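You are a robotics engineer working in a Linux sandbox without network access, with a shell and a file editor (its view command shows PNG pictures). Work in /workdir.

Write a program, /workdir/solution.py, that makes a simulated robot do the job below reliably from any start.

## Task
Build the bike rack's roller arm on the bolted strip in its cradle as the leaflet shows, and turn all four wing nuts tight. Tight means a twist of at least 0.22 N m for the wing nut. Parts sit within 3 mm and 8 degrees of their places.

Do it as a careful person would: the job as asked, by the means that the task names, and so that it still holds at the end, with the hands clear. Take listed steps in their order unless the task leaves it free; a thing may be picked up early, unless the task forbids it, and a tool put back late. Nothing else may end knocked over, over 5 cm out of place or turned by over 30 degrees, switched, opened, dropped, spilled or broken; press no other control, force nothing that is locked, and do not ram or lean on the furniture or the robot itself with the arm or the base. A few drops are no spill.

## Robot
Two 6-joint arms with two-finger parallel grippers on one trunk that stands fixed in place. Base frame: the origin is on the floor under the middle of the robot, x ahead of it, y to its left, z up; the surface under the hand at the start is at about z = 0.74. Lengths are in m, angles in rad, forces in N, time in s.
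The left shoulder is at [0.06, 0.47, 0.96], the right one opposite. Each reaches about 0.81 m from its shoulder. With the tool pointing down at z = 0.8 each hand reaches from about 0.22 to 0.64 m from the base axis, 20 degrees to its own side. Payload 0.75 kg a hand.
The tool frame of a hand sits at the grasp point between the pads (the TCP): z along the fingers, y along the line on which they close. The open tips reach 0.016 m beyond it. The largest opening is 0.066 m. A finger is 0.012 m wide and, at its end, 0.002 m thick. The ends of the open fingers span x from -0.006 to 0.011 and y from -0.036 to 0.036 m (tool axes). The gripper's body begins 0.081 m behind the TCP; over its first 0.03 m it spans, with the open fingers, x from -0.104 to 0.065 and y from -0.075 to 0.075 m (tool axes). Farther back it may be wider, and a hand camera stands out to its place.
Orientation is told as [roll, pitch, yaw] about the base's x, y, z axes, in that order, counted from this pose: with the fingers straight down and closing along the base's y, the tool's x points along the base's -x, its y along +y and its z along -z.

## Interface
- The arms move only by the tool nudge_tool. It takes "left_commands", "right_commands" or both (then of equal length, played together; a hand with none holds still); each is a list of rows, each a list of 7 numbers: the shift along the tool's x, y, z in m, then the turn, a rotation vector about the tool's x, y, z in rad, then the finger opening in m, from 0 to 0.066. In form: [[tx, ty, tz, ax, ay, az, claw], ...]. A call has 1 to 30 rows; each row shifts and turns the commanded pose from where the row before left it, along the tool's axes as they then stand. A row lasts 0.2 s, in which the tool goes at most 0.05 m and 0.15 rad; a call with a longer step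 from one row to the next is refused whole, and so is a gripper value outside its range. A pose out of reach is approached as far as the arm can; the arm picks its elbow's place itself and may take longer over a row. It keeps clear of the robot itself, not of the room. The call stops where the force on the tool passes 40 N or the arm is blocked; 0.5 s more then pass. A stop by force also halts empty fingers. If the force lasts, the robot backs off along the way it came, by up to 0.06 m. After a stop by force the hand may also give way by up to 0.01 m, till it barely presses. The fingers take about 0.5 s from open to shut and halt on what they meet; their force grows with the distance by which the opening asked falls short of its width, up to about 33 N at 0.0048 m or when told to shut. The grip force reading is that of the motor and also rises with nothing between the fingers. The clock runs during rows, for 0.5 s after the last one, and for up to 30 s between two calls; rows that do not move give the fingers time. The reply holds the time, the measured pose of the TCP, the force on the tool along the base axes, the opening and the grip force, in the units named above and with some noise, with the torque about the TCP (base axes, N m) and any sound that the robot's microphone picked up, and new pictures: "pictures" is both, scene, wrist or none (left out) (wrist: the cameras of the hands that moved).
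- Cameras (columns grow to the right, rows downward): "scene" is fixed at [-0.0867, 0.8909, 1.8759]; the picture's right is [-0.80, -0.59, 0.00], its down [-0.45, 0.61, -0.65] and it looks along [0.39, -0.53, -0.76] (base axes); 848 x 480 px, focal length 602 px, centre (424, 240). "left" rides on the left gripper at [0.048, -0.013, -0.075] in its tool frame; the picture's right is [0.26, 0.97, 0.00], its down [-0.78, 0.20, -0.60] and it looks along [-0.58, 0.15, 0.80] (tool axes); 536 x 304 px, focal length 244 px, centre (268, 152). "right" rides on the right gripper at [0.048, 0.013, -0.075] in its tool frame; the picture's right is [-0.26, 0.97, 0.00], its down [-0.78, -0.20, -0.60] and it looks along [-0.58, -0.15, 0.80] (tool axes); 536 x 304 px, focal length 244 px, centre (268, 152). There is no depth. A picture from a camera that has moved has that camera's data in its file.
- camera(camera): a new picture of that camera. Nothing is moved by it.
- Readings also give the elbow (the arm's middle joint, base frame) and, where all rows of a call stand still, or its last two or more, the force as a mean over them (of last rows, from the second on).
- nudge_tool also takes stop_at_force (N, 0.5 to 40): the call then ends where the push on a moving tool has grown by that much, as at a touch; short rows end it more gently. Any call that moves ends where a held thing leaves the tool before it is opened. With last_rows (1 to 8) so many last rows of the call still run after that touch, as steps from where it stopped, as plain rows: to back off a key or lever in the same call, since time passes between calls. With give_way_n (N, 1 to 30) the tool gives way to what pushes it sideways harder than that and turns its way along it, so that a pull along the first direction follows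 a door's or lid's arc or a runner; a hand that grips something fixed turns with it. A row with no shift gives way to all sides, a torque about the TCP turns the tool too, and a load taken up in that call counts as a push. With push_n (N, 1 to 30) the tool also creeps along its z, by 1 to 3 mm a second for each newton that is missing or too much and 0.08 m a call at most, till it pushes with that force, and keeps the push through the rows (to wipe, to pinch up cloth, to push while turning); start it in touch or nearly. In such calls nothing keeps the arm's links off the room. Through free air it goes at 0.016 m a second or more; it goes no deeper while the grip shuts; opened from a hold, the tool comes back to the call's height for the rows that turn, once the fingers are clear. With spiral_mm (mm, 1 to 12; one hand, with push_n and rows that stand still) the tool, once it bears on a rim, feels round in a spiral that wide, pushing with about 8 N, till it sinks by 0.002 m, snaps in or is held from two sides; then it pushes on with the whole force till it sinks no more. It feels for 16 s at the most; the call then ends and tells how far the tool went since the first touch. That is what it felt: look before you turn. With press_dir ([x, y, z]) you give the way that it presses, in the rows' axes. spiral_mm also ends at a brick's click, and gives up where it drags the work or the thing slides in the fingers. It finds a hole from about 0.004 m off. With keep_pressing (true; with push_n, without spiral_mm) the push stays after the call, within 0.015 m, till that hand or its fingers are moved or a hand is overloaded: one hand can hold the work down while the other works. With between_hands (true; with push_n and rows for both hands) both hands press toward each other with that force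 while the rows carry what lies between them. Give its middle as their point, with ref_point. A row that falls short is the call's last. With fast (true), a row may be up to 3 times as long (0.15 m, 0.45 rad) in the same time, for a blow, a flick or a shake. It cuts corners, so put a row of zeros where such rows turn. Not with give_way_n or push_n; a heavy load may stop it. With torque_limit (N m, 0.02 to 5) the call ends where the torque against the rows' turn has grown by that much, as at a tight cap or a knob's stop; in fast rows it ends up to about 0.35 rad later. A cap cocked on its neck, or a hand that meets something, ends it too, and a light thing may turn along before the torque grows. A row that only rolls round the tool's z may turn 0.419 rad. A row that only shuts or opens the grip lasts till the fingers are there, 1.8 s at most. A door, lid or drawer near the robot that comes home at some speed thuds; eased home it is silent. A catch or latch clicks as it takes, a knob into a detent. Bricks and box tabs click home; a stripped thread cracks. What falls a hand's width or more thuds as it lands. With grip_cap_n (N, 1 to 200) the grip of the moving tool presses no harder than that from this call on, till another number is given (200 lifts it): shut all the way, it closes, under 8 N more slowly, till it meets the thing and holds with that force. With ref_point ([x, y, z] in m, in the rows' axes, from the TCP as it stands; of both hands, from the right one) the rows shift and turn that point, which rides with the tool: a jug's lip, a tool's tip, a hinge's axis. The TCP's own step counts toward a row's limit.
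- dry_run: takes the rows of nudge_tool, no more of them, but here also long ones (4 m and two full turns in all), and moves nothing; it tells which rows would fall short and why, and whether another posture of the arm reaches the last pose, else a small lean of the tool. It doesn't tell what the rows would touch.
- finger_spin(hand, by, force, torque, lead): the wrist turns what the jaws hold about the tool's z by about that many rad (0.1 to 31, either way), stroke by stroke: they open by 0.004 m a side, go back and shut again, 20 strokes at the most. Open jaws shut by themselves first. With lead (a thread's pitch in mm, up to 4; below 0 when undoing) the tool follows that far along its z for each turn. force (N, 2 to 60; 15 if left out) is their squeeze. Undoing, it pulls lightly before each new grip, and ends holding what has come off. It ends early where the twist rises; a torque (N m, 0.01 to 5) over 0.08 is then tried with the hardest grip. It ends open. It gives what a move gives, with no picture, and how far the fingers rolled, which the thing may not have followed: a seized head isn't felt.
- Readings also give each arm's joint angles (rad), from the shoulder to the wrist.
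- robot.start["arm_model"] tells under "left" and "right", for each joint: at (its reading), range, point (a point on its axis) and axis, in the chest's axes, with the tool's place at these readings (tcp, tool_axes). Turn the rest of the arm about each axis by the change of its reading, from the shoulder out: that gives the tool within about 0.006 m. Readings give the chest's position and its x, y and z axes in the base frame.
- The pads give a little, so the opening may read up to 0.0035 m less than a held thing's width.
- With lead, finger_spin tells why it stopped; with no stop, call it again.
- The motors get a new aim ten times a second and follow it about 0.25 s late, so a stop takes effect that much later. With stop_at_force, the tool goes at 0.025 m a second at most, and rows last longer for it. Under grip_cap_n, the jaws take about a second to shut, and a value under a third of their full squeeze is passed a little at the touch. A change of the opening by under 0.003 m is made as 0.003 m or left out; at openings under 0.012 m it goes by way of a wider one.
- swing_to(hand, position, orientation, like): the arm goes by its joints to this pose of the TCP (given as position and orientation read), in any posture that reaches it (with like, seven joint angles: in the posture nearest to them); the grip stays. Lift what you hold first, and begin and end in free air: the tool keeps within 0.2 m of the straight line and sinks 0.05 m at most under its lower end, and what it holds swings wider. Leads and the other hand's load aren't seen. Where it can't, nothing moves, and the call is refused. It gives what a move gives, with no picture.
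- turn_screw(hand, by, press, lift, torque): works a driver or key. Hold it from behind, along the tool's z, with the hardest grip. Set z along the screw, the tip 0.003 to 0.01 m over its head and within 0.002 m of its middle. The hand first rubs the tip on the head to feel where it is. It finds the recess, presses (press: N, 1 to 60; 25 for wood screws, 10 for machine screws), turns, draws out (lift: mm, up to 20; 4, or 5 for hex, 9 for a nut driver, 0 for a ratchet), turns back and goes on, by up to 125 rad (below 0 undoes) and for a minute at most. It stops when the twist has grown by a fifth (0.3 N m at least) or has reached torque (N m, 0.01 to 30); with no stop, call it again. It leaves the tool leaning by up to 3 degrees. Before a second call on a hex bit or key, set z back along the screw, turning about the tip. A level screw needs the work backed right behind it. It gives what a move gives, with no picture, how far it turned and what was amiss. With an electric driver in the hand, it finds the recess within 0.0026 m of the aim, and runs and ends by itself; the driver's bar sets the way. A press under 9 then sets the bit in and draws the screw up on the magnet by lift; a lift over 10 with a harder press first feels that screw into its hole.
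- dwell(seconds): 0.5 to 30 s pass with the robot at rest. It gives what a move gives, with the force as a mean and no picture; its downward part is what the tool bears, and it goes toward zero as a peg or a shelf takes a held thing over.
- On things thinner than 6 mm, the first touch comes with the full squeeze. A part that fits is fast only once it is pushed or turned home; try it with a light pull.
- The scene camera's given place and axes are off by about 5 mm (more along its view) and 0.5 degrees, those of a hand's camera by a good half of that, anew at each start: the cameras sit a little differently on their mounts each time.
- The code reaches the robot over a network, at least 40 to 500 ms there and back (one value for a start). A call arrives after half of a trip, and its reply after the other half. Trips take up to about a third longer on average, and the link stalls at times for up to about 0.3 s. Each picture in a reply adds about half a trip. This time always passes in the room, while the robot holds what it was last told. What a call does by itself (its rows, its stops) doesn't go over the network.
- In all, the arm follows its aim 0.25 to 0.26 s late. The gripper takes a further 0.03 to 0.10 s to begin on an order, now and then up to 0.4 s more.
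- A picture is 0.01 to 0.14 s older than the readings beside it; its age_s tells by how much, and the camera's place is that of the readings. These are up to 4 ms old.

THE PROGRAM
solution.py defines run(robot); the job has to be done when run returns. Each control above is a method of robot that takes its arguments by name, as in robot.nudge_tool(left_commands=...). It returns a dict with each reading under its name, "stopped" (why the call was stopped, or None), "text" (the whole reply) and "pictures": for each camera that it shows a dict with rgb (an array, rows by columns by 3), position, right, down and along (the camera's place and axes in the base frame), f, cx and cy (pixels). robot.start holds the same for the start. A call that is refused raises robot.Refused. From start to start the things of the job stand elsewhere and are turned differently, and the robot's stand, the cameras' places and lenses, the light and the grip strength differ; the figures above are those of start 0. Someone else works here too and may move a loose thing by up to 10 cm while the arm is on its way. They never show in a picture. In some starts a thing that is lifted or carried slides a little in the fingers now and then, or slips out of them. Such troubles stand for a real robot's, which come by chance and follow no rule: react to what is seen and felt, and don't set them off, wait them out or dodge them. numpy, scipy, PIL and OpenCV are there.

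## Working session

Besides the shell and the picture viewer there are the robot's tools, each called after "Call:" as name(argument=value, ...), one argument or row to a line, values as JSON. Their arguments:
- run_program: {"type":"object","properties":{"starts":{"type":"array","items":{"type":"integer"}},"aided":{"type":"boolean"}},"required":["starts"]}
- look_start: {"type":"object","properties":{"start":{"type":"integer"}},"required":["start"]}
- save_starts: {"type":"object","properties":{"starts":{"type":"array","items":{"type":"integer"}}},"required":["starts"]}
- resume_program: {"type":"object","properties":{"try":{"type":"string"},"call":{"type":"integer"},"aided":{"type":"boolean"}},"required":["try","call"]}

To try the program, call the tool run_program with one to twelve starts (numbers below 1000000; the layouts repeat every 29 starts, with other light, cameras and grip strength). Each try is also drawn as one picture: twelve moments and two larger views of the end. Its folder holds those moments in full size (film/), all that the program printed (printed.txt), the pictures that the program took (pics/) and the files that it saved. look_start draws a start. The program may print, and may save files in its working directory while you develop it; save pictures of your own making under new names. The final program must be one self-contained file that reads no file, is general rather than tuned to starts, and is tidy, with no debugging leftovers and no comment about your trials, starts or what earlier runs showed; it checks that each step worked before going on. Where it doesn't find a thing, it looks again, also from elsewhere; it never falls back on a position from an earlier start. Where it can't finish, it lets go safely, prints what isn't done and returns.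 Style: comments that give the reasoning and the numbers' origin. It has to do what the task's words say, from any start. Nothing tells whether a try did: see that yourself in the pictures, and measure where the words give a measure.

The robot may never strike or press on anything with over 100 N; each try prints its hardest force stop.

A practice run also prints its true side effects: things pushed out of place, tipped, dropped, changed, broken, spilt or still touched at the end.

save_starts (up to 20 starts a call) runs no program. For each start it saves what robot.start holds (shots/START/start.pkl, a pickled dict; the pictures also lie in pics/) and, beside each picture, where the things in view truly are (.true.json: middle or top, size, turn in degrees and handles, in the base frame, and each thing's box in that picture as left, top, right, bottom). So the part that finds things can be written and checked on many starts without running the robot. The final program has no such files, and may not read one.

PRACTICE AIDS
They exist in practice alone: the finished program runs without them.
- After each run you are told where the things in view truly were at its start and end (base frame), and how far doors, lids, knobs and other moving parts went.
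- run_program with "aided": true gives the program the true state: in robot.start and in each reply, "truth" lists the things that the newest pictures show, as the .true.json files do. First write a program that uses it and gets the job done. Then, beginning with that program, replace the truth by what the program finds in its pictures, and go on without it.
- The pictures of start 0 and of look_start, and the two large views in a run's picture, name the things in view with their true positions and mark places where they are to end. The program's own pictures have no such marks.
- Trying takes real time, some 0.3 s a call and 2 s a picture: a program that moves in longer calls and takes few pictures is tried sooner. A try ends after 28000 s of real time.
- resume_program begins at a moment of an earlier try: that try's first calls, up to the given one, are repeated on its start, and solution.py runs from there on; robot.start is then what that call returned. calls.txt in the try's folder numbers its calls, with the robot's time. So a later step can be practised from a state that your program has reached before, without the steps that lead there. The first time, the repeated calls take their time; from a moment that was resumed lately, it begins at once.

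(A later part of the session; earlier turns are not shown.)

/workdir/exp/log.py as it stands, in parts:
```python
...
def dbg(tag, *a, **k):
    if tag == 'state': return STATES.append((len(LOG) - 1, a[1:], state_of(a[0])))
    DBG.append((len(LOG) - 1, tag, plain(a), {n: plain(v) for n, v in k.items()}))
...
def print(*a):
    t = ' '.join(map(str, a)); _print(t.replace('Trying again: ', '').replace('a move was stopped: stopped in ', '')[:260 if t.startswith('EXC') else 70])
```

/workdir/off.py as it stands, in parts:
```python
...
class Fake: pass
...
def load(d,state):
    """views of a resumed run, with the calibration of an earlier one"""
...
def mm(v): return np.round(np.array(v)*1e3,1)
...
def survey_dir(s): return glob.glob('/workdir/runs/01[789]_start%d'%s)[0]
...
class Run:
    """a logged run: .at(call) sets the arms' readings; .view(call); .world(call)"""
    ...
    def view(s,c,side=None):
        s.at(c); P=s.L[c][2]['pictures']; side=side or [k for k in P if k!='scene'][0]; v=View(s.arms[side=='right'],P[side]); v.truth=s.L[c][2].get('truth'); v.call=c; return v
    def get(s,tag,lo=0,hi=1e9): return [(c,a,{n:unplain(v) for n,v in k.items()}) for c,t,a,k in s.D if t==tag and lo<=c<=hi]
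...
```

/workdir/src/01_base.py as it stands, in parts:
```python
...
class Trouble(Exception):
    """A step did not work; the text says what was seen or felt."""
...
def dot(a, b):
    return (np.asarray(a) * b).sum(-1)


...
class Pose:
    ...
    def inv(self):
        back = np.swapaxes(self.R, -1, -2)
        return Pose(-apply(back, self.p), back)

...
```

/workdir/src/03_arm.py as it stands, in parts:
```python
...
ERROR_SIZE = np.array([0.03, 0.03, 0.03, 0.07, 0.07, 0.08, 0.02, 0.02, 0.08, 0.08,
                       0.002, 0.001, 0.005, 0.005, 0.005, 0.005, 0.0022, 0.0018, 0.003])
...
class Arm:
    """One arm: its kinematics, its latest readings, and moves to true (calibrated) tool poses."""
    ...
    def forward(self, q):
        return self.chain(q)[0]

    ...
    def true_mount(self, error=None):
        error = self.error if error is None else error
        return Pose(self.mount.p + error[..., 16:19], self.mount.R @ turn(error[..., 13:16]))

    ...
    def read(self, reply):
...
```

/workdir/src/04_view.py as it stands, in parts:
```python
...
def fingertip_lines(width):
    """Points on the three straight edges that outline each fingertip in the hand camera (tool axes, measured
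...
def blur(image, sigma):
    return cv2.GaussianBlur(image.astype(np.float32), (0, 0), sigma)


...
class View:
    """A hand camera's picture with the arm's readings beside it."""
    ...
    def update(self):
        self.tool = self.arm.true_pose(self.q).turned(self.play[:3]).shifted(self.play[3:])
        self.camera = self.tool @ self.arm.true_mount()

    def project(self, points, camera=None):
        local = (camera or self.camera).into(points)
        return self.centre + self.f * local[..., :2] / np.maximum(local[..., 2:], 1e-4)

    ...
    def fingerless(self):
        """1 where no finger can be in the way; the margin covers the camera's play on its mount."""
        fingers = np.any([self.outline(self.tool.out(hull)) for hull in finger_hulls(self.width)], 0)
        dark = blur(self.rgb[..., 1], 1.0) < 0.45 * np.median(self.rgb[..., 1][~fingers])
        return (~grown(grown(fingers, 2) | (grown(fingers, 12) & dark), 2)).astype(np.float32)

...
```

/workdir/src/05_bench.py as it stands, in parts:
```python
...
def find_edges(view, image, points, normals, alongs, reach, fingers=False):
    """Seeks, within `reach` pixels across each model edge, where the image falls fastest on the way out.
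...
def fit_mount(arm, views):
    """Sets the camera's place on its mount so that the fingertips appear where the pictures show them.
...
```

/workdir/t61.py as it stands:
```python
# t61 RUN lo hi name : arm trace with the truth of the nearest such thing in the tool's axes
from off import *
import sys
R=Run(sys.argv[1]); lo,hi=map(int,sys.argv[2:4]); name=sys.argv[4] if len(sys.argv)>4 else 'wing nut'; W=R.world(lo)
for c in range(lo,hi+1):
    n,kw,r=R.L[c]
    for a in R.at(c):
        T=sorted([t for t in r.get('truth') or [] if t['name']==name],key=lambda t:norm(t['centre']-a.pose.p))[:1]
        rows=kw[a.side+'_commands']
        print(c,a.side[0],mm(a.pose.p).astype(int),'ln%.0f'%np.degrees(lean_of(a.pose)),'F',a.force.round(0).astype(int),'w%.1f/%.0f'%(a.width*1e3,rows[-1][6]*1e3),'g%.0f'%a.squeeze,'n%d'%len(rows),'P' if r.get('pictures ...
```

```bash
cd /workdir && python3 t61.py 026_start7 462 472; python3 t61.py 026_start7 1181 1189;  python3 t61.py 026_start8 712 719; python3 t61.py 026_start8 1176 1190
```

```text
462 l [333 473 816] ln1 F [1 0 4] w50.7/51 g0 n1  [([336, 472, 757], -123, 90)]  
463 l [331 478 786] ln1 F [-4  0  3] w50.7/51 g0 n4  [([336, 472, 757], -123, 90)]  
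464 l [334 478 776] ln1 F [-4  0  4] w50.7/51 g0 n2  [([336, 472, 757], -123, 90)]  
465 l [335 477 772] ln1 F [-5  0  3] w50.7/51 g0 n1  [([336, 472, 757], -123, 90)]  
466 l [335 477 769] ln1 F [-4  0  4] w50.7/51 g0 n1  [([336, 472, 757], -123, 90)]  
467 l [336 476 769] ln1 F [-5  0  3] w37.4/0 g33 n1  [([338, 472, 758], -126, 90)]  
468 l [334 476 779] ln1 F [ 0  0 -7] w37.4/0 g33 n3  [([337, 472, 768], -126, 89)]  
469 l [333 476 808] ln1 F [ 0  0 -7] w37.4/0 g33 n2  [([335, 472, 797], -126, 89)]  
470 l [331 477 934] ln1 F [ 0 -1 -4] w37.4/0 g33 n6  [([334, 472, 922], -126, 89)]  
471 l [392 223 936] ln35 F [-2  0 -2] w0.0/0 g24 n30  [([415, 281, 753], -27, 24)] stopped in row 21 (left hand): 
472 l [392 223 936] ln34 F [ 1 -1 -1] w11.9/12 g0 n1  [([415, 281, 753], -27, 24)]  
1181 l [363 235 758] ln9 F [-4  4  6] w51.0/51 g1 n1  [([361, 227, 748], -172, 90)]  
1182 l [363 235 758] ln9 F [-5  5  9] w51.0/51 g1 n1  [([361, 227, 748], -172, 90)]  
1183 l [363 235 758] ln9 F [-2  1  6] w51.0/51 g1 n1  [([361, 227, 748], -172, 90)]  
1184 l [364 234 759] ln10 F [-2  1  2] w36.7/0 g33 n1  [([364, 226, 749], -173, 87)]  
1185 l [364 234 769] ln10 F [ 3 -3 -7] w36.7/0 g33 n3  [([364, 226, 760], -173, 87)]  
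1186 l [362 236 797] ln9 F [ 1  0 -7] w36.7/0 g33 n2  [([363, 228, 788], -173, 86)]  
1187 l [361 236 931] ln9 F [ 1  0 -6] w36.7/0 g33 n6  [([362, 229, 921], -173, 87)]  
1188 l [362 -10 938] ln56 F [-5  6  2] w36.7/0 g33 n29  [([362, -15, 927], -15, 23)]  
1189 l [362 -16 876] ln57 F [-1  0  0] w0.0/0 g26 n6  [([385, -63, 747], 122, 117)] stopped in row 3 (left hand):  
712 l [403 360 782] ln23 F [2 0 4] w51.0/51 g0 n4  [([390, 365, 757], 51, 90)]  
713 l [399 363 771] ln24 F [ 3 -1  3] w51.0/51 g0 n2  [([390, 365, 757], 51, 90)]  
714 l [396 364 767] ln23 F [ 3 -1  1] w51.0/51 g0 n1  [([390, 365, 757], 51, 90)]  
715 l [396 364 766] ln23 F [2 0 3] w51.0/51 g0 n1  [([390, 365, 757], 51, 90)]  
716 l [396 364 765] ln23 F [ 8 -2  6] w37.4/0 g33 n1  [([391, 366, 756], 51, 91)]  
717 l [396 364 778] ln23 F [ 8 -2 -5] w37.4/0 g33 n3  [([391, 366, 770], 51, 90)]  
718 l [394 365 808] ln23 F [ 0  0 -5] w37.4/0 g33 n2  [([389, 367, 800], 51, 91)]  
719 l [392 364 894] ln23 F [1 0 0] w0.0/0 g26 n5  [([388, 407, 748], 168, 90)] stopped in row 4 (left hand):  
1176 l [372  97 761] ln37 F [-4  4  5] w50.8/51 g0 n1  [([373, 93, 751], -129, 0)]  
1177 l [372  96 761] ln37 F [-4  4  3] w36.3/0 g33 n1  [([373, 93, 751], -131, 1)]  
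1178 l [372  95 771] ln38 F [ 4 -6 -8] w36.3/0 g33 n3  [([374, 92, 761], -131, 2)]  
1179 l [372  96 801] ln38 F [ 5 -6 -6] w37.4/0 g0 n2  [([373, 92, 792], -131, 2)]  
1180 l [372  99 933] ln37 F [ 0 -2 -5] w36.3/0 g33 n6  [([373, 94, 924], -131, 1)]  
1181 l [493 -80 934] ln37 F [-12  14  -3] w36.3/0 g33 n8  [([492, -85, 925], -154, 2)]  
1182 l [493 -80 915] ln37 F [ 11 -13  -2] w36.3/0 g33 n1  [([492, -86, 906], -154, 2)]  
1183 l [493 -80 916] ln37 F [  8 -11  -2] w36.3/0 g33 n1 P [([492, -86, 907], -154, 2)]  
1184 l [521 -62 920] ln40 F [ 15 -18  -2] w36.3/0 g33 n3  [([521, -68, 911], -153, 3)]  
1185 l [521 -62 914] ln40 F [-1  1  3] w36.3/0 g33 n1  [([521, -68, 905], -154, 3)]  
1186 l [521 -62 910] ln40 F [-4  4  1] w36.3/0 g33 n1  [([521, -68, 901], -154, 3)]  
1187 l [521 -62 910] ln40 F [-4  4  2] w36.3/0 g33 n1 P [([521, -68, 901], -154, 3)]  
1188 l [519 -65 905] ln40 F [-12  15  -1] w36.3/0 g33 n1  [([518, -70, 897], -154, 2)]  
1189 l [521 -68 902] ln41 F [ 4 -5  6] w35.6/0 g33 n7  [([520, -73, 894], -157, 1)]  
1190 l [520 -67 899] ln40 F [-9 11 -2] w0.0/0 g23 n1 P [([433, -84, 747], 21, 117)] stopped in row 1 (left hand):  
```

```bash
cd /workdir && sed -n 60,300p src/05_bench.py; cat t52.py
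```

```text
    return uv + across * offset[:, None], across, b * seen


def fit_mount(arm, views):
    """Sets the camera's place on its mount so that the fingertips appear where the pictures show them.
    Gives these six numbers and their information matrix."""
    for reach in (12, 6, 2):
        found = []
        for view in views:
            view.update()
            local, normal, along = fingertip_lines(view.width)
            uv, across, step = find_edges(view, -blur(view.rgb[..., 1], 0.7), view.tool.out(local),
                                          normal @ view.tool.R.T, along @ view.tool.R.T, reach, fingers=True)
            found.append(np.c_[local, uv, across][step > 0.15])
        found = np.vstack(found)

        def misses(mount):
            error = np.r_[arm.error[:13], mount]
            pixels = dot(views[0].project(found[:, :3], arm.true_mount(error)) - found[:, 3:5], found[:, 5:])
            return np.r_[pixels / 0.25, mount / ERROR_SIZE[13:] * len(views) ** 0.5]

        fit = least_squares(misses, arm.error[13:], loss="soft_l1", x_scale=ERROR_SIZE[13:])
        arm.error[13:] = fit.x
    # All views show the same fingers, so together they count as one picture.
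    return fit.x, fit.jac.T @ fit.jac / len(views)


MAP_STEP = 0.004
MAP = np.stack(np.meshgrid(np.arange(180), np.arange(425), indexing="ij"), -1) * MAP_STEP + (0.15, -0.85)


def mosaic(views, tint, z):
    """A map of one tint at a height, pieced together from the views; near ones count most."""
    points = np.dstack([MAP, np.full(MAP.shape[:2], z)])
    total = weights = 0
    for view in views:
        uv = view.project(points)
        weight = sample(view.free, uv) * (0.4 / norm(points - view.camera.p)) ** 4
        total, weights = total + weight * sample(tint(view), uv), weights + weight
    return total / (weights + 0.02)


def beyond(place, size, cells=MAP):
    """How far the map's cells lie outside a rectangle at this x, y and yaw."""
    return (np.abs((cells - place[:2]) @ about(2, place[2])[:2, :2]) - np.array(size[:2]) / 2).max(-1)


def best_rectangle(evidence, size, yaws):
    """The x, y and yaw at which a rectangle holds the most of a map's evidence, with the least just outside."""
    reach = int((norm(size) / 2 + 0.02) / MAP_STEP)
    cells = np.stack(np.meshgrid(*[np.arange(-reach, reach + 1) * MAP_STEP] * 2, indexing="ij"), -1)
    best, place = 0.2, None
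    for yaw in yaws:
        outside = beyond((0, 0, yaw), size, cells)
        kernel = np.select([outside < 0, outside < 0.016], [1.0, -0.7]) / (outside < 0).sum()
        score = cv2.filter2D(evidence.astype(np.float32), -1, kernel.astype(np.float32), borderType=cv2.BORDER_CONSTANT)
        if score.max() > best:
            best, place = score.max(), np.r_[MAP.reshape(-1, 2)[score.argmax()], yaw]
    if place is None:
        raise Trouble("a strip or a peg board is not to be seen")
    return place


class Bench:
    """Where the fixtures stand, found together with the arms' errors from the fixtures' edges."""

    def __init__(self, arms):
        self.arms = arms
        self.places = np.zeros((4, 3))                  # x, y and yaw of each fixture
        self.bleed = np.zeros((len(arms), 2))           # pixels by which pale and slate edges seem to lie outward
        self.ends = False                               # whether the strips' and the cradle's ends count as edges
        self.mounts = {}                                # each arm's camera mount as the fingertips tell it

    def frame(self, fixture):
        x, y, yaw = self.places[fixture]
        return Pose((x, y, 0), about(2, yaw))

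    def bolt(self, index, z=BOLT_TOP):
        return self.frame(CRADLE).out([0, BOLT_Y[index], z])

    def first_hit(self, eye, points):
        """The share of the way from the eye to each point at which a fixture is met (inf: none)."""
        hit = np.full(len(points), np.inf)
        for fixture, _, centre, half in BLOCKS:
            frame = self.frame(fixture)
            start = frame.into(eye) - centre
            way = frame.into(points) - centre - start + 1e-12
            a, b = (-half - start) / way, (half - start) / way
            enter, leave = np.minimum(a, b).max(1), np.maximum(a, b).min(1)
            hit = np.where((enter < leave) & (enter > 0), np.minimum(hit, enter), hit)
        return hit

    def edges(self, view, reach, fixtures):
        """Measures the strips' tops against their darker ground, and the slate plates' outlines against the table."""
        found = []
        eye = view.camera.p
        for fixture, kind, centre, half in BLOCKS:
            if fixture not in fixtures or kind not in ("strip", "plate"):
                continue
            frame = self.frame(fixture)
            local, normal = rim(half, 0.005)
            used = self.ends | (fixture not in (CRADLE, SPARE)) | (normal[:, 1] == 0)
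            local, normal = local[used] + centre, normal[used] @ frame.R.T
            if kind == "plate":             # where its side faces the camera, the outline is the plate's foot
                local[dot(eye - frame.out(local), normal) > 0, 2] = TABLE
            points = frame.out(local)
            clear = (self.first_hit(eye, points + 0.002 * normal) > (0.995 if kind == "strip" else 1.0)) \
                & (self.first_hit(eye, points) > 0.995) & (norm(points - eye) < 0.6)
            if kind == "plate":
                ground = eye + (points + 0.002 * normal - eye) * ((TABLE - eye[2]) / (points[:, 2:] - eye[2]))
                clear &= self.first_hit(eye, ground) > 1
            if not clear.any():
                continue
            local, normal, points = local[clear], normal[clear], points[clear]
            image = blur(view.rgb[..., 2], 0.7) if kind == "strip" else -blur(view.rgb[..., 0], 0.7)
            uv, across, step = find_edges(view, image, points, normal, np.cross(normal, UP), reach)
            inside, outside = uv - 2.5 * across, uv + 2.5 * across
            if kind == "strip":
                good = sample(view.light, inside) > sample(view.light, outside) + 0.1
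                good &= sample(view.blue, inside) > 0.15
            else:
                good = (sample(view.blue, inside) > 0.35) & (sample(view.blue, outside) < 0.35)
            good &= step > 0.08
            count = good.sum()
            found.append(np.c_[np.full(count, fixture), np.full(count, kind == "plate"), local[good], uv[good], across[good]])
        return np.vstack(found) if found else np.zeros((0, 9))

    def misfit(self, view, edges):
        """Each edge's error in pixels, and its slopes against the view's play and the shared unknowns."""
        fixture, slate = edges[:, 0].astype(int), edges[:, 1].astype(int)
        arm, index, count = view.arm, self.arms.index(view.arm), len(ERROR_SIZE)
        lever = apply(about(2, self.places[fixture, 2]), edges[:, 2:5])
        points = lever + self.places[fixture] * [1, 1, 0]
        across, local = edges[:, 7:], view.camera.into(points)
        error = dot(view.project(points) - edges[:, 5:7], across) + self.bleed[index, slate]
        slope = (np.c_[across, -dot(across, local[:, :2]) / local[:, 2]] * view.f / local[:, 2:]) @ view.camera.R.T
        by_play = -np.c_[np.cross(points - view.tool.p, slope), slope]
        trial = arm.error + np.vstack([np.zeros(count), 1e-6 * np.eye(count)])
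        cameras = arm.true_pose(view.q, trial) @ arm.true_mount(trial)
        twist = np.c_[turn_vector(cameras.R[1:] @ cameras.R[0].T), cameras.p[1:] - cameras.p[0]] / 1e-6
        shared = np.zeros((len(edges), len(self.arms) * (count + 2) + 12))
        rows, first = np.arange(len(edges)), index * (count + 2)
        shared[:, first:first + count] = -np.c_[np.cross(points - view.camera.p, slope), slope] @ twist.T
        shared[rows, first + count + slate] = 1
        for k, column in enumerate([slope[:, 0], slope[:, 1], np.cross(lever, slope)[:, 2]]):
            shared[rows, 3 * fixture + k - 12] = column
        return error, by_play, shared

    def adjust(self, views, reaches, fixtures=range(4), arms=True, moved=range(4)):
        """Robust least squares over the edges, sought anew within each reach. It fits each view's play,
        the places of the fixtures in `moved` and, with `arms`, the arms' errors. Gives the share of edges that fit."""
        count = len(ERROR_SIZE)
        prior = np.r_[np.tile(np.r_[ERROR_SIZE, 0.5, 0.5], len(self.arms)), np.tile([0.05, 0.05, 0.2], 4)] ** -2.0
        free = np.r_[np.full(len(prior) - 12, arms), np.repeat([k in moved for k in range(4)], 3)]
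        for reach in reaches:
            found = [self.edges(view, reach, fixtures) for view in views]
            for _ in range(3):
                now = np.r_[np.c_[[arm.error for arm in self.arms], self.bleed].ravel(), np.zeros(12)]
                matrix, pull, kept, errors = np.diag(prior), -prior * now, [], []
                for arm, (mount, information) in self.mounts.items():
                    part = self.arms.index(arm) * (count + 2) + np.arange(13, 19)
                    matrix[np.ix_(part, part)] = information
                    pull[part] = information @ (mount - arm.error[13:])
                for view, edges in zip(views, found):
                    error, by_play, shared = self.misfit(view, edges)
                    # Neighbouring edge points err alike, so each counts as no better than 0.8 pixel.
                    scale = max(0.5, reach / 4)
                    weight = 1 / (1 + (error / scale) ** 2) / max(0.8, scale) ** 2
                    own = np.linalg.inv(by_play.T * weight @ by_play + np.diag(PLAY_SIZE ** -2))
                    own_pull = -by_play.T @ (weight * error) - view.play / PLAY_SIZE ** 2
                    link = shared.T * weight @ by_play
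                    matrix += shared.T * weight @ shared - link @ own @ link.T
                    pull += -shared.T @ (weight * error) - link @ own @ own_pull
                    kept.append((own, own_pull, link))
                    errors.append(error)
                step = np.zeros(len(prior))
                step[free] = np.linalg.solve(matrix[np.ix_(free, free)], pull[free])
                self.places += step[-12:].reshape(4, 3)
                for k, (arm, change) in enumerate(zip(self.arms, step[:-12].reshape(-1, count + 2))):
                    arm.error = arm.error + change[:count]
                    self.bleed[k] += change[count:]
                for view, (own, own_pull, link) in zip(views, kept):
                    view.play = view.play + own @ (own_pull - link.T @ step)
                    view.update()
        errors = np.concatenate(errors)
        return (np.abs(errors) < 0.8).sum() / max(len(errors), 1)

    def ends_fit(self, views):
        """Whether each arm sees its end of the bolted strip within 1.5 pixels of where it should."""
        for arm in self.arms:
            errors = []
            for view in (view for view in views if view.arm is arm):
                edges = self.edges(view, 10, [CRADLE])
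                errors += list(self.misfit(view, edges)[0][arm.sign * edges[:, 3] > STRIP[1] / 2 - 1e-6])
            if not errors or np.median(np.abs(errors)) > 1.5:
                return False
        return True

    @staticmethod
    def rough_wrist(arm, views):
        """A first guess at the wrist's three offsets: those at which all views put the slate plates in one place."""
        grid = np.stack(np.meshgrid(np.arange(0.24, 0.72, 0.008), arm.sign * np.arange(-0.2, 0.7, 0.008), 0.75), -1).reshape(-1, 3)
        for sigma in (8, 3):
            layers = [np.dstack([blur(v.slate() * v.free, sigma) / (blur(v.free, sigma) + 1e-3), v.free]) for v in views]

            def discord(offsets):
                arm.error[3:6] = offsets
                for view in views:
                    view.update()
                value, weight = np.array([sample(layer, v.project(grid)) for v, layer in zip(views, layers)]).T
                mean = (value * weight).sum(1, keepdims=True) / (weight.sum(1, keepdims=True) + 1e-6)
                pairs = weight * (weight.sum(1, keepdims=True) > 1.5)
                return (pairs * (value - mean) ** 2).sum() / ((pairs * value ** 2).sum() + 1e-6)

            start = arm.error[3:6].copy()
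            discord(minimize(discord, start, method="Nelder-Mead",
                             options=dict(initial_simplex=start + sigma / 160 * np.eye(4, 3), xatol=1e-3, fatol=1e-4)).x)

    def locate(self, views):
        """Finds the fixtures in maps of the pale wood and of the slate plates."""
        pale, slate = mosaic(views, View.pale, 0.78), mosaic(views, View.slate, 0.75)
        pale[np.abs(MAP[..., 1]) > 0.62] = 0            # both hands have to reach the strips
        strips = []
        for _ in range(2):
            strips.append(best_rectangle(pale, STRIP, np.arange(-0.4, 0.41, 0.015)))
            pale[beyond(strips[-1], STRIP) < 0.015] = 0
        # The bolted strip has its cradle all round it.
        strips.sort(key=lambda place: -slate[np.abs(beyond(place, STRIP) - 0.01) < 0.01].mean())
        for fixture, place in zip((CRADLE, SPARE), strips):
            self.places[fixture] = place
            slate[beyond(place, STRIP) < 0.025] = 0
        for fixture, side in ((LEFT_BOARD, 1), (RIGHT_BOARD, -1)):
            own_side = side * (MAP[..., 1] - self.places[CRADLE, 1]) > 0.1
            self.places[fixture] = best_rectangle(slate * own_side, (0.28, 0.125), np.arange(-0.6, 0.61, 0.03))
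from t51 import *
for run in sys.argv[1:]:
    t0=time.time()
    if '_' in run:
        R=Run(run); c0=R.S[0][0]; arms=R.arms
        for a in arms: a.error=np.zeros(19)
        V=[R.view(c) for c in range(1,c0+1) if R.L[c][2].get('pictures')]; T=[t for v in V for t in v.truth or []]
    else:
        L,arms,V,T=replay(survey_dir(int(run)))
    B=Bench(arms)
    for a in arms:
        own=[v for v in V[:12] if v.arm is a]; B.mounts[a]=fit_mount(a,own); B.rough_wrist(a,own)
    B.locate(V[:12]); B.adjust(V[:12],(10,6,3,2))
    for v in V: v.update()
    B.adjust(V,(5,3,2)); y0=B.places[:,1].copy(); e0=[a.error.copy() for a in arms]; B.locate(V); y1=B.places[:,1].copy(); B.ends=True
    for k in range(3):
        sh=B.adjust(V,(10,6,3,2)); ok=B.ends_fit(V)
        if ok: break
    report(arms,B,V,'%s k%d %.2f %s loc %s boards %s %.0fs'%(run,k,sh,ok,mm(B.places[:2,1]-y1[:2]),mm(B.places[2:,1]-y0[2:]),time.time()-t0))
```

```bash
cd /workdir && cat t51.py; cat > t63.py <<'E'
from off import *
import sys
np.set_printoptions(precision=1,suppress=True,linewidth=200)
for run in sys.argv[1:]:
    R=Run(run); s=int(run.split('start')[1]); S=R.S[0][2]
    old=pickle.load(open(survey_dir(s)+'/state.pkl','rb')) if s<29 else None
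    for k in (0,1):
        print(run,k,S['errors'][k]*1e3, S['bleed'][k])
        if old: print('     old    ',old['errors'][k]*1e3, old['bleed'][k])
    print(S['places'].ravel()*1e3); print(old['places'].ravel()*1e3)
E
python3 t63.py 026_start9; export OMP_NUM_THREADS=1; python3 t52.py 026_start9 9
```

```text
from off import *
import sys
def report(arms,B,V,tag):
    out=[]
    for a in arms:
        own=[v for v in V if v.arm is a]
        i=0 if a.sign>0 else 3
        pose=B.frame(CRADLE)@Pose((0,BOLT_Y[i],BOLT_TOP))
        vs=sorted([v for v in own if sample(v.free,v.project(pose.p-.05*UP))>.9],key=lambda v:norm(v.camera.p-pose.p))[:6]
        fits=[Fit(Body(BOLT_SITES[0][i],pose.shifted([0,dy,0])),vs,[slide(.002),slide(.001,[UP])]) for dy in(-.006,0,.006)]
        f=max(fits,key=lambda f:f.share); out.append('%s %.2f'%(mm(f.pose.p-pose.p),f.share))
    print(tag,*out)
if __name__=='__main__':
  for s in sys.argv[1:]:
    if '_' in s:
        R=Run(s); c0=R.S[0][0]; W=R.world(c0); V=[R.view(c) for c in range(1,c0+1) if R.L[c][2].get('pictures')]; B=W.bench; arms=R.arms
        B.adjust(V,(3,2),arms=False,moved=())
    else: arms,B,V,T=cal(int(s))
    report(arms,B,V,s)
026_start9 0 [  39.5    1.2   -1.7 -127.8   27.9   21.6   -5.7    6.7   73.7   36.9    0.2    2.8    0.1    4.    -7.1    3.4   -2.8    3.3    2. ] [ 0.1 -0.2]
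     old     [  29.7  -18.     2.1 -121.5   27.7   17.4   10.6    8.5  -48.9    5.9    0.1    1.5   -6.7    0.2   -4.3    3.5   -2.6    2.9    2.2] [ 0.2 -0.1]
026_start9 1 [  -0.3   -7.3    2.5  -10.1   29.7  -48.4    7.3  -28.   -67.4 -224.8   -0.2   -2.8  -14.8   -4.8  -28.1   23.9    0.1    3.7   -6.9] [ 0.1 -0. ]
     old     [  -1.8  -20.2   41.5  -13.3    4.2  -58.8   15.2  -33.9   -8.  -415.5   -0.1   -1.5  -17.3  -14.1  -43.9   34.7    2.9    8.8  -13.7] [0.2 0.1]
[ 513.3   76.    -4.1  613.5  120.2   -5.1  504.8  470.5   12.9  486.9 -314.3   -4. ]
[ 512.4   73.3  -10.3  612.   117.   -11.7  506.1  467.9    9.   483.  -316.9  -12.3]
026_start9 k0 0.99 True loc [2.2 2.4] boards [ 4.4 -4.1] 21s [ 0.  -0.1  0.2] 0.71 [ 0.3  0.5 -0.3] 0.71
9 k0 0.99 True loc [1.3 1.3] boards [ 4.4 -3.2] 20s [0.  0.  0.6] 0.67 [ 0.3  0.3 -0.4] 0.67
```

```bash
cd /workdir && cat > t64.py <<'E'
from off import *
import sys
np.set_printoptions(precision=1,suppress=True,linewidth=200)
out=[]
for s in range(29):
    arms,B,V,T=None,None,None,None
    C=pickle.load(open('cache/%d.pkl'%s,'rb')); r=Fake(); r.start=C['start']; arms=[Arm(r,x) for x in('left','right')]
    for a in arms:
        V=[]
        for side,w,q,play,rgb,f,c in C['views'][:12]:
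            if side==a.side:
                cam=a.forward(q)@a.mount; a.width=w
                V.append(View(a,dict(position=cam.p,along=cam.z,down=cam.R[:,1],rgb=rgb,f=f,cx=c[0]+.5,cy=c[1]+.5)))
        m,I=fit_mount(a,V); out.append(m)
        if np.abs(m/ERROR_SIZE[13:]).max()>2.2: print(s,a.side,m*1e3,'f',V[0].f,'w',mm([v.width for v in V]))
print(np.mean(out,0)*1e3,np.std(out,0)*1e3, np.sqrt(np.diag(np.linalg.inv(I)))*1e3)
E
python3 t64.py; cat > t65.py <<'E'
from off import *
import sys
R=Run(sys.argv[1]); a=R.arms[int(sys.argv[2])]; c0=R.S[0][0]
V=[R.view(c) for c in range(1,c0+1) if a.side in R.L[c][2].get('pictures',{})][:6]
a.error=np.zeros(19); m,I=fit_mount(a,V); print(m*1e3); ims=[]
for v in V[:2]:
    v.update(); local,n,al=fingertip_lines(v.width)
    for k in (0,1):
        P=v.tool.out(local[24*k:24*k+24]); c=v.project(P).mean(0).round().astype(int); s=5; h=30
        M=np.float32([[s,0,-(c[0]-h)*s+(s-1)/2],[0,s,-(c[1]-h)*s+(s-1)/2]]); im=cv2.warpAffine(np.ascontiguousarray(v.rgb),M,(2*h*s,2*h*s),flags=cv2.INTER_CUBIC)
        for u in v.project(P): cv2.circle(im,tuple(np.round(M@[*u,1]).astype(int)),1,(255,0,255),-1)
        ims.append(im)
from PIL import Image; Image.fromarray(np.hstack(ims)).save('pics/v.png')
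E
python3 t65.py 026_start9 1
```

```text
9 right [ 38.8  31.   36.5  -1.   -3.4 -11.9] f 243.9 w [66. 66. 66. 66. 66. 66.]
15 right [-1.8  1.8 -4.2  0.1  3.6 -7.1] f 243.9 w [66. 66. 66. 66. 66. 66.]
20 left [-7.6  4.  -0.5 -5.4  0.8  5.9] f 243.9 w [66. 66. 66. 66. 66. 66.]
20 right [ 1.9  2.   1.3 -6.3  0.8  6.1] f 243.9 w [66. 66. 66. 66. 66. 66.]
22 left [-1.4  7.3  1.4  3.6 -4.2  0. ] f 243.9 w [66. 66. 66. 66. 66. 66.]
[ 0.6  1.2  0.2 -0.1  0.  -0.2] [5.7 4.5 5.8 1.9 1.5 3.5] [4.3 3.6 1.  0.4 0.4 0.2]
[ 44.8622  38.999   37.4632  -1.2718  -4.4906 -12.23  ]
```

View /workdir/pics/v.png

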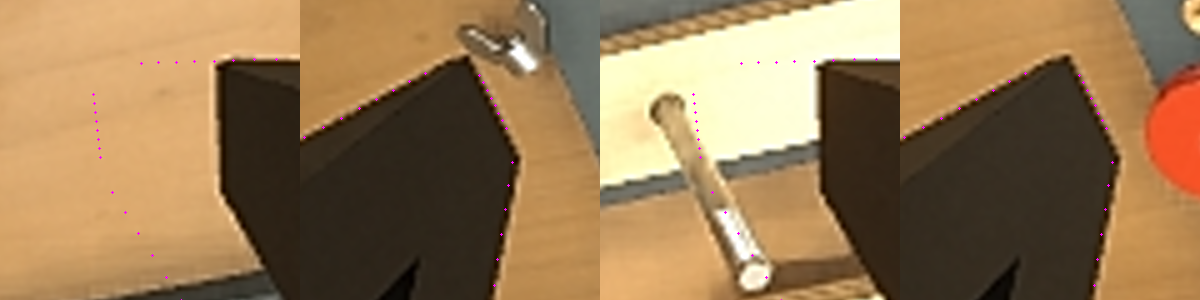

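```bash
cd /workdir && python3 - <<'E'
import re
p='src/05_bench.py'; s=open(p).read()
a=s.index('def fit_mount'); b=s.index('MAP_STEP = 0.004')
s=s[:a]+'''def fit_mount(arm, views):
    """Sets the camera's place on its mount so that the fingertips appear where the pictures show them.
    Gives these six numbers and their information matrix."""
    greens = [blur(view.rgb[..., 1], 0.7) for view in views]
    # Only the fingers are dark in every picture, so the wide first searches use each pixel's brightest value.
    shadow = np.max(greens, 0)
    shadow = np.minimum(shadow, 0.7 * np.median(shadow))
    for reach in (30, 20, 10, 4, 2):
        found = []
        for view, image in zip(views, greens if reach < 5 else len(views) * [shadow]):
            view.update()
            local, normal, along = fingertip_lines(view.width)
            uv, across, step = find_edges(view, -image, view.tool.out(local), normal @ view.tool.R.T, along @ view.tool.R.T, reach, fingers=True)
            found.append(np.c_[local, uv, across][step > 0.15])
        found = np.vstack(found)

        def misses(mount):
            error = np.r_[arm.error[:13], mount]
            pixels = dot(views[0].project(found[:, :3], arm.true_mount(error)) - found[:, 3:5], found[:, 5:])
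            return np.r_[pixels / (reach / 8), mount / ERROR_SIZE[13:] * len(views) ** 0.5]

        fit = least_squares(misses, arm.error[13:], loss="soft_l1", x_scale=ERROR_SIZE[13:])
        arm.error[13:] = fit.x
    dbg("mount", share=len(found) / len(views) / len(local))
    if len(found) < 0.7 * len(views) * len(local):
        raise Trouble(f"the {arm.side} camera does not show the fingertips clearly")
    for view in views:
        view.update()
        view.free = view.fingerless()
    # All views show the same fingers, so together they count as one picture.
    return fit.x, fit.jac.T @ fit.jac / len(views)


'''+s[b:]
open(p,'w').write(s)
E
cat >> t64.py <<'E'
print(np.sort(np.round(SH,2))[:12])
E
sed -i 's/^out=\[\]/out=[]; SH=[]; import off; off.dbg=lambda t,**k: SH.append(k["share"])/' t64.py; python3 t64.py
```

```text
15 right [-1.8  1.8 -4.2  0.1  3.6 -7.1] f 243.9 w [66. 66. 66. 66. 66. 66.]
20 left [-7.5  3.9 -0.5 -5.4  0.9  5.9] f 243.9 w [66. 66. 66. 66. 66. 66.]
20 right [ 1.9  1.9  1.3 -6.3  0.8  6.1] f 243.9 w [66. 66. 66. 66. 66. 66.]
[-0.1  0.6 -0.5 -0.1  0.   0.1] [2.7 2.1 3.3 2.  1.5 3.2] [4.2 3.6 1.  0.3 0.4 0.2]
[1. 1. 1. 1. 1. 1. 1. 1. 1. 1. 1. 1.]
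```

```bash
cd /workdir && cat t49.py t45.py t47.py; python3 t49.py 026_start10; python3 d.py 026_start10 trouble,"strip found"; python3 d.py 026_start4 trouble; python3 d.py 026_start6 trouble;  python3 d.py 026_start3 trouble; python3 d.py 026_start8 trouble,"strip found"
```

```text
from off import *
import sys
for run in sys.argv[1:]:
    R=Run(run); c0=R.S[0][0]; W=R.world(c0)
    print(run,'places',W.bench.places.round(4).tolist())
    seen={}
    for c,(n,kw,r) in enumerate(R.L):
        for t in r.get('truth') or []:
            if t['name'] in('bolted strip','arm cradle','top strip') or 'board' in t['name']:
                key=(t['name'],t['centre'][1]>0 and 'board' in t['name']); val=np.r_[t['centre'],t['yaw']/1000 if t['yaw'] is not None else 0]
                if key not in seen or norm(seen[key]-val)>.0015: seen[key]=val; print(' ',c,t['name'],t['centre'],t['yaw'],t['tilt']) if t['name']!='top strip' or c<70 else 0
    for a in R.arms: print('  err',a.side,(a.error/ERROR_SIZE).round(1))
# t45.py RUN idx calls...  : crops round a bolt's top, with truth
from off import *
import sys
R=Run(sys.argv[1]); i=int(sys.argv[2]); ims=[]
for c in map(int,sys.argv[3:]):
    W=R.world(c); v=R.view(c); b=W.bolt(i).p
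    n=R.get('nut',c,c)+R.get('seat',c,c)
    im=show(v,[Part(NUT,k['now']) for _,_,k in n[-1:]],b,half=65,s=2); cv2.putText(im,str(c),(4,14),0,.5,(255,255,255),1); ims.append(im)
    print(c,[(t['name'][:4],t['centre'],t['yaw'],t['tilt']) for t in v.truth or [] if (t['name']=='wing nut' and norm((t['centre']-b)[:2])<.06) or t['name'] in('bolted strip',)])
while len(ims)%4: ims.append(0*ims[0])
cv2.imwrite('pics/v.png',np.vstack([np.hstack(ims[k:k+4]) for k in range(0,len(ims),4)])[...,::-1])
# t47.py RUN calls... : held part + bolt site overlays
from off import *
import sys
R=Run(sys.argv[1]); ims=[]; half=int(sys.argv[2]); s=int(sys.argv[3])
for c in map(int,sys.argv[4:]):
    W=R.world(c); v=R.view(c); B=[]; at=v.tool.p
    for _,a,k in R.get('bolt',c,c)[-1:]: B.append(Body(BOLT_SITES[W.strip_on][a[0]],k['now'])); at=k['now'].p
    for _,a,k in R.get('held',c,c)[-1:]:
        kind=NAMED.get(a[0]) or STRIP_ENDS[0 if v.arm.sign>0 else 3]; B.append(Part(kind,v.tool@k['now'])); at=(at+B[-1].pose.p)/2
    im=show(v,B,at,half=half,s=s); cv2.putText(im,str(c),(4,14),0,.5,(255,255,255),1); ims.append(im)
n=max(1,1100//ims[0].shape[1])
while len(ims)%n: ims.append(0*ims[0])
cv2.imwrite('pics/v.png',np.vstack([np.hstack(ims[k:k+n]) for k in range(0,len(ims),n)])[...,::-1])
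026_start10 places [[0.5244, 0.0322, 0.0033], [0.6274, 0.0744, 0.0934], [0.4976, 0.4224, 0.0041], [0.497, -0.3561, -0.0779]]
  0 top strip [0.623, 0.072, 0.768] -85.0 0
  0 bolted strip [0.52, 0.03, 0.823] -90.0 0
  2 left peg board [0.495, 0.42, 0.751] -90.0 0
  16 right peg board [0.492, -0.358, 0.752] -95.0 0
  62 arm cradle [0.52, 0.03, 0.76] -90.0 0
  243 right peg board [0.495, -0.358, 0.752] -94.0 0
  450 bolted strip [0.546, 0.029, 0.823] -85.0 0
  457 arm cradle [0.546, 0.029, 0.76] -85.0 0
  531 left peg board [0.499, 0.418, 0.751] -89.0 0
  1147 bolted strip [0.547, 0.028, 0.824] -85.0 1
  1163 bolted strip [0.551, 0.028, 0.825] -85.0 6
  1164 bolted strip [0.546, 0.028, 0.823] -85.0 0
  1171 bolted strip [0.548, 0.028, 0.824] -85.0 2
  1172 bolted strip [0.546, 0.028, 0.823] -85.0 0
  1187 bolted strip [0.548, 0.028, 0.824] -85.0 3
  1188 bolted strip [0.545, 0.028, 0.824] -85.0 0
  1189 bolted strip [0.546, 0.029, 0.823] -85.0 0
  1204 bolted strip [0.551, 0.029, 0.825] -85.0 6
  1205 bolted strip [0.546, 0.028, 0.823] -85.0 0
  1230 bolted strip [0.548, 0.028, 0.824] -85.0 2
  1231 bolted strip [0.546, 0.028, 0.823] -85.0 0
  1241 bolted strip [0.548, 0.027, 0.824] -85.0 2
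  1292 bolted strip [0.546, 0.027, 0.824] -85.0 0
  1311 arm cradle [0.546, 0.027, 0.76] -85.0 0
  err left [ 0.1 -0.2  0.1  0.  -0.3 -0.3  0.3  0.1  0.1  0.3 -0.   1.  -0.   1.  -0.6 -0.6  0.5 -0.3 -0.1]
  err right [-0.3 -0.2  0.1  0.6 -0.5  0.2  0.4 -0.1 -0.1  0.1  0.  -1.  -0.1 -0.8 -0.4 -0.8 -0.9 -1.4 -0.8]
434 trouble a bolt is not to be seen where it was
458 strip found share=0.82 count=927 now=[5.7 -4.0 -0.7][0 0 2]
472 strip found share=0.72 count=843 now=[26.0 -1.2 -0.3][-0 -0 5]
1617 trouble a move was stopped: stopped in row 1 (left hand): the force on the tool passed its limit at 40 N (the readings are from after the stop); the commanded pose is now the measured one
1176 trouble a move was stopped: stopped in row 1 (left hand): the force on the tool passed its limit at 40 N (the readings are from after the stop); the commanded pose is now the measured one
1212 trouble the wing nut has slipped out of the left hand
1041 trouble the fingers met something on their way to a wing nut
624 trouble the fingers closed to 0.0513 m on a wing nut
1070 trouble the wing nut is not to be seen on its bolt
1072 trouble the wing nut is not to be seen on its bolt
1099 trouble the wing nut is not to be seen on its bolt
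247 trouble the pulley has slipped out of the right hand
481 trouble a bolt is not to be seen where it was
506 strip found share=0.86 count=960 now=[3.1 0.8 -0.3][-0 1 -0]
520 strip found share=0.69 count=853 now=[0.8 -30.0 -0.1][0 -0 -0]
550 trouble a bolt is not to be seen where it was
575 strip found share=0.85 count=960 now=[5.5 2.1 -0.1][0 -0 -0]
589 strip found share=0.69 count=862 now=[0.2 0.5 -0.5][-0 -0 -0]
618 trouble a bolt is not to be seen where it was
643 strip found share=0.86 count=960 now=[6.7 -1.2 0.0][0 -0 -0]
657 strip found share=0.68 count=835 now=[0.1 28.7 -0.1][-0 -0 -0]
719 trouble the wing nut has slipped out of the left hand
1190 trouble the wing nut has slipped out of the left hand
1203 trouble the wing nut is not to be seen on its bolt
```

```bash
cd /workdir && python3 t49.py 026_start8 | head -14; python3 d.py 026_start8 bolt,"strip plan" 440 690 | cut -c1-150; python3 - <<'E'
import pickle
L=pickle.load(open('/workdir/runs/026_start10/log.pkl','rb'))
print([(c,t['centre'][0]) for c in range(380,451) for t in L[c][2].get('truth',[]) if t['name']=='bolted strip' and L[c][2].get('pictures')])
E
python3 d.py 026_start10 bolt,"strip plan","strip end" 380 450 | cut -c1-150
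```

```text
026_start8 places [[0.5213, -0.0649, 0.0081], [0.6204, -0.0539, 0.0057], [0.4951, 0.3249, 0.0575], [0.501, -0.4555, -0.0083]]
  0 top strip [0.619, -0.06, 0.768] -90.0 0
  0 bolted strip [0.52, -0.07, 0.823] -90.0 0
  2 right peg board [0.497, -0.46, 0.752] -91.0 0
  3 left peg board [0.497, 0.32, 0.751] -87.0 0
  26 arm cradle [0.52, -0.07, 0.76] -90.0 0
  716 left peg board [0.497, 0.318, 0.751] -87.0 0
  err left [-0.1 -0.2  0.1  0.5  0.2  0.6  0.4 -0.1  0.5  0.1 -0.   0.1 -0.1 -0.7  0.3  0.1 -0.2  0.   1.7]
  err right [ 0.1 -0.1 -0.1  0.3 -0.2  0.7  0.2 -0.3  0.3 -0.3  0.  -0.1 -0.4  0.  -0.1 -0.9  0.6  0.6 -0.2]
460 bolt 0 score=0.89 share=0.82 count=67 now=[-0.1 -1.4 0.1][-0 0 -0]
461 bolt 3 score=0.52 share=0.64 count=58 now=[-1.9 7.9 -0.1][0 -1 -1]
474 bolt 0 score=0.30 share=0.99 count=1 now=[-0.3 -0.0 -0.0][0 0 -0]
475 bolt 3 score=0.60 share=0.84 count=37 now=[1.0 -1.1 -0.4][-0 -0 0]
477 bolt 0 score=0.78 share=0.72 count=54 now=[0.5 -1.3 0.0][-0 0 -0]
478 bolt 3 score=0.28 share=0.92 count=25 now=[0.8 -0.9 -0.0][-0 -0 0]
480 bolt 0 score=0.80 share=0.88 count=37 now=[-0.3 -1.8 -0.0][0 0 -0]
481 bolt 3 score=0.45 share=0.51 count=107 now=[7.6 -12.7 -0.0][-0 -0 -0]
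520 strip plan cost=1.53 now=[0.0 0.0 0.0][0 0 0] turned=[25.57 90.00 10.00 -5.00] [20.60 90.00 -30.00 -5.00]
543 bolt 0 score=0.41 share=0.40 count=43 now=[6.1 -10.1 -0.0][-0 -0 -0]
544 bolt 3 score=0.28 share=0.47 count=61 now=[0.1 -0.1 -0.1][0 0 0]
546 bolt 0 score=0.37 share=0.48 count=47 now=[-3.3 -0.9 -0.0][-0 -1 1]
547 bolt 3 score=0.08 share=0.25 count=28 now=[-0.8 0.1 -0.4][-0 -0 1]
549 bolt 0 score=0.38 share=0.38 count=41 now=[8.1 -10.0 0.1][-0 -0 -0]
550 bolt 3 score=0.32 share=0.40 count=79 now=[0.3 1.6 1.0][-0 -0 -0]
589 strip plan cost=1.77 now=[0.0 0.0 0.0][0 0 0] turned=[27.00 90.00 0.00 -10.00] [20.60 90.00 -30.00 -5.00]
611 bolt 0 score=0.40 share=0.40 count=44 now=[5.8 -9.7 -0.0][-0 -0 0]
612 bolt 3 score=0.51 share=0.46 count=94 now=[13.1 -5.6 0.1][-0 -1 -0]
614 bolt 0 score=0.15 share=0.30 count=67 now=[-2.0 -0.0 0.3][0 -0 0]
615 bolt 3 score=0.41 share=0.41 count=106 now=[9.6 8.2 -0.1][-0 0 -1]
617 bolt 0 score=0.16 share=0.26 count=22 now=[-0.8 -6.1 -0.0][-0 -0 -0]
618 bolt 3 score=0.12 share=0.24 count=52 now=[-1.1 0.3 -0.2][0 -0 0]
657 strip plan cost=2.09 now=[0.0 0.0 0.0][0 0 0] turned=[-20.60 -90.00 30.00 -5.00] [19.56 90.00 -20.00 -10.00]
680 bolt 0 score=0.88 share=0.82 count=68 now=[-0.2 -0.2 0.1][-0 0 -0]
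681 bolt 3 score=0.88 share=0.86 count=66 now=[0.8 -0.5 0.1][-0 0 0]
[(386, 0.52)]
386 strip plan cost=2.31 now=[0.0 0.0 0.0][0 0 0] turned=[1.56 90.00 -20.00 0.00] [-20.60 -90.00 30.00 -15.00]
391 strip end share=0.76 count=61 now=[-0.6 -1.2 -1.2][0 0 0]
400 strip end share=0.53 count=52 now=[0.0 0.1 -0.5][0 0 -0]
410 bolt 0 score=0.27 share=0.64 count=16 now=[-0.9 0.0 -0.2][-0 0 -0]
411 bolt 3 score=0.71 share=0.71 count=69 now=[-0.6 -0.1 -0.3][0 -0 0]
413 bolt 0 score=0.28 share=0.94 count=11 now=[-1.0 -0.4 -0.2][-0 0 -0]
414 bolt 3 score=0.55 share=0.83 count=22 now=[-0.1 0.2 0.0][0 0 0]
416 bolt 0 score=0.58 share=0.58 count=64 now=[-1.5 -0.5 0.0][-0 0 0]
417 bolt 3 score=0.78 share=0.76 count=70 now=[-0.3 -0.4 -0.2][0 -0 -0]
433 bolt 0 score=0.57 share=0.74 count=45 now=[-1.3 -0.9 0.0][-0 0 -0]
434 bolt 3 score=0.0 share=0.00 count=0 now=[0.0 0.0 0.0][0 0 0]
```

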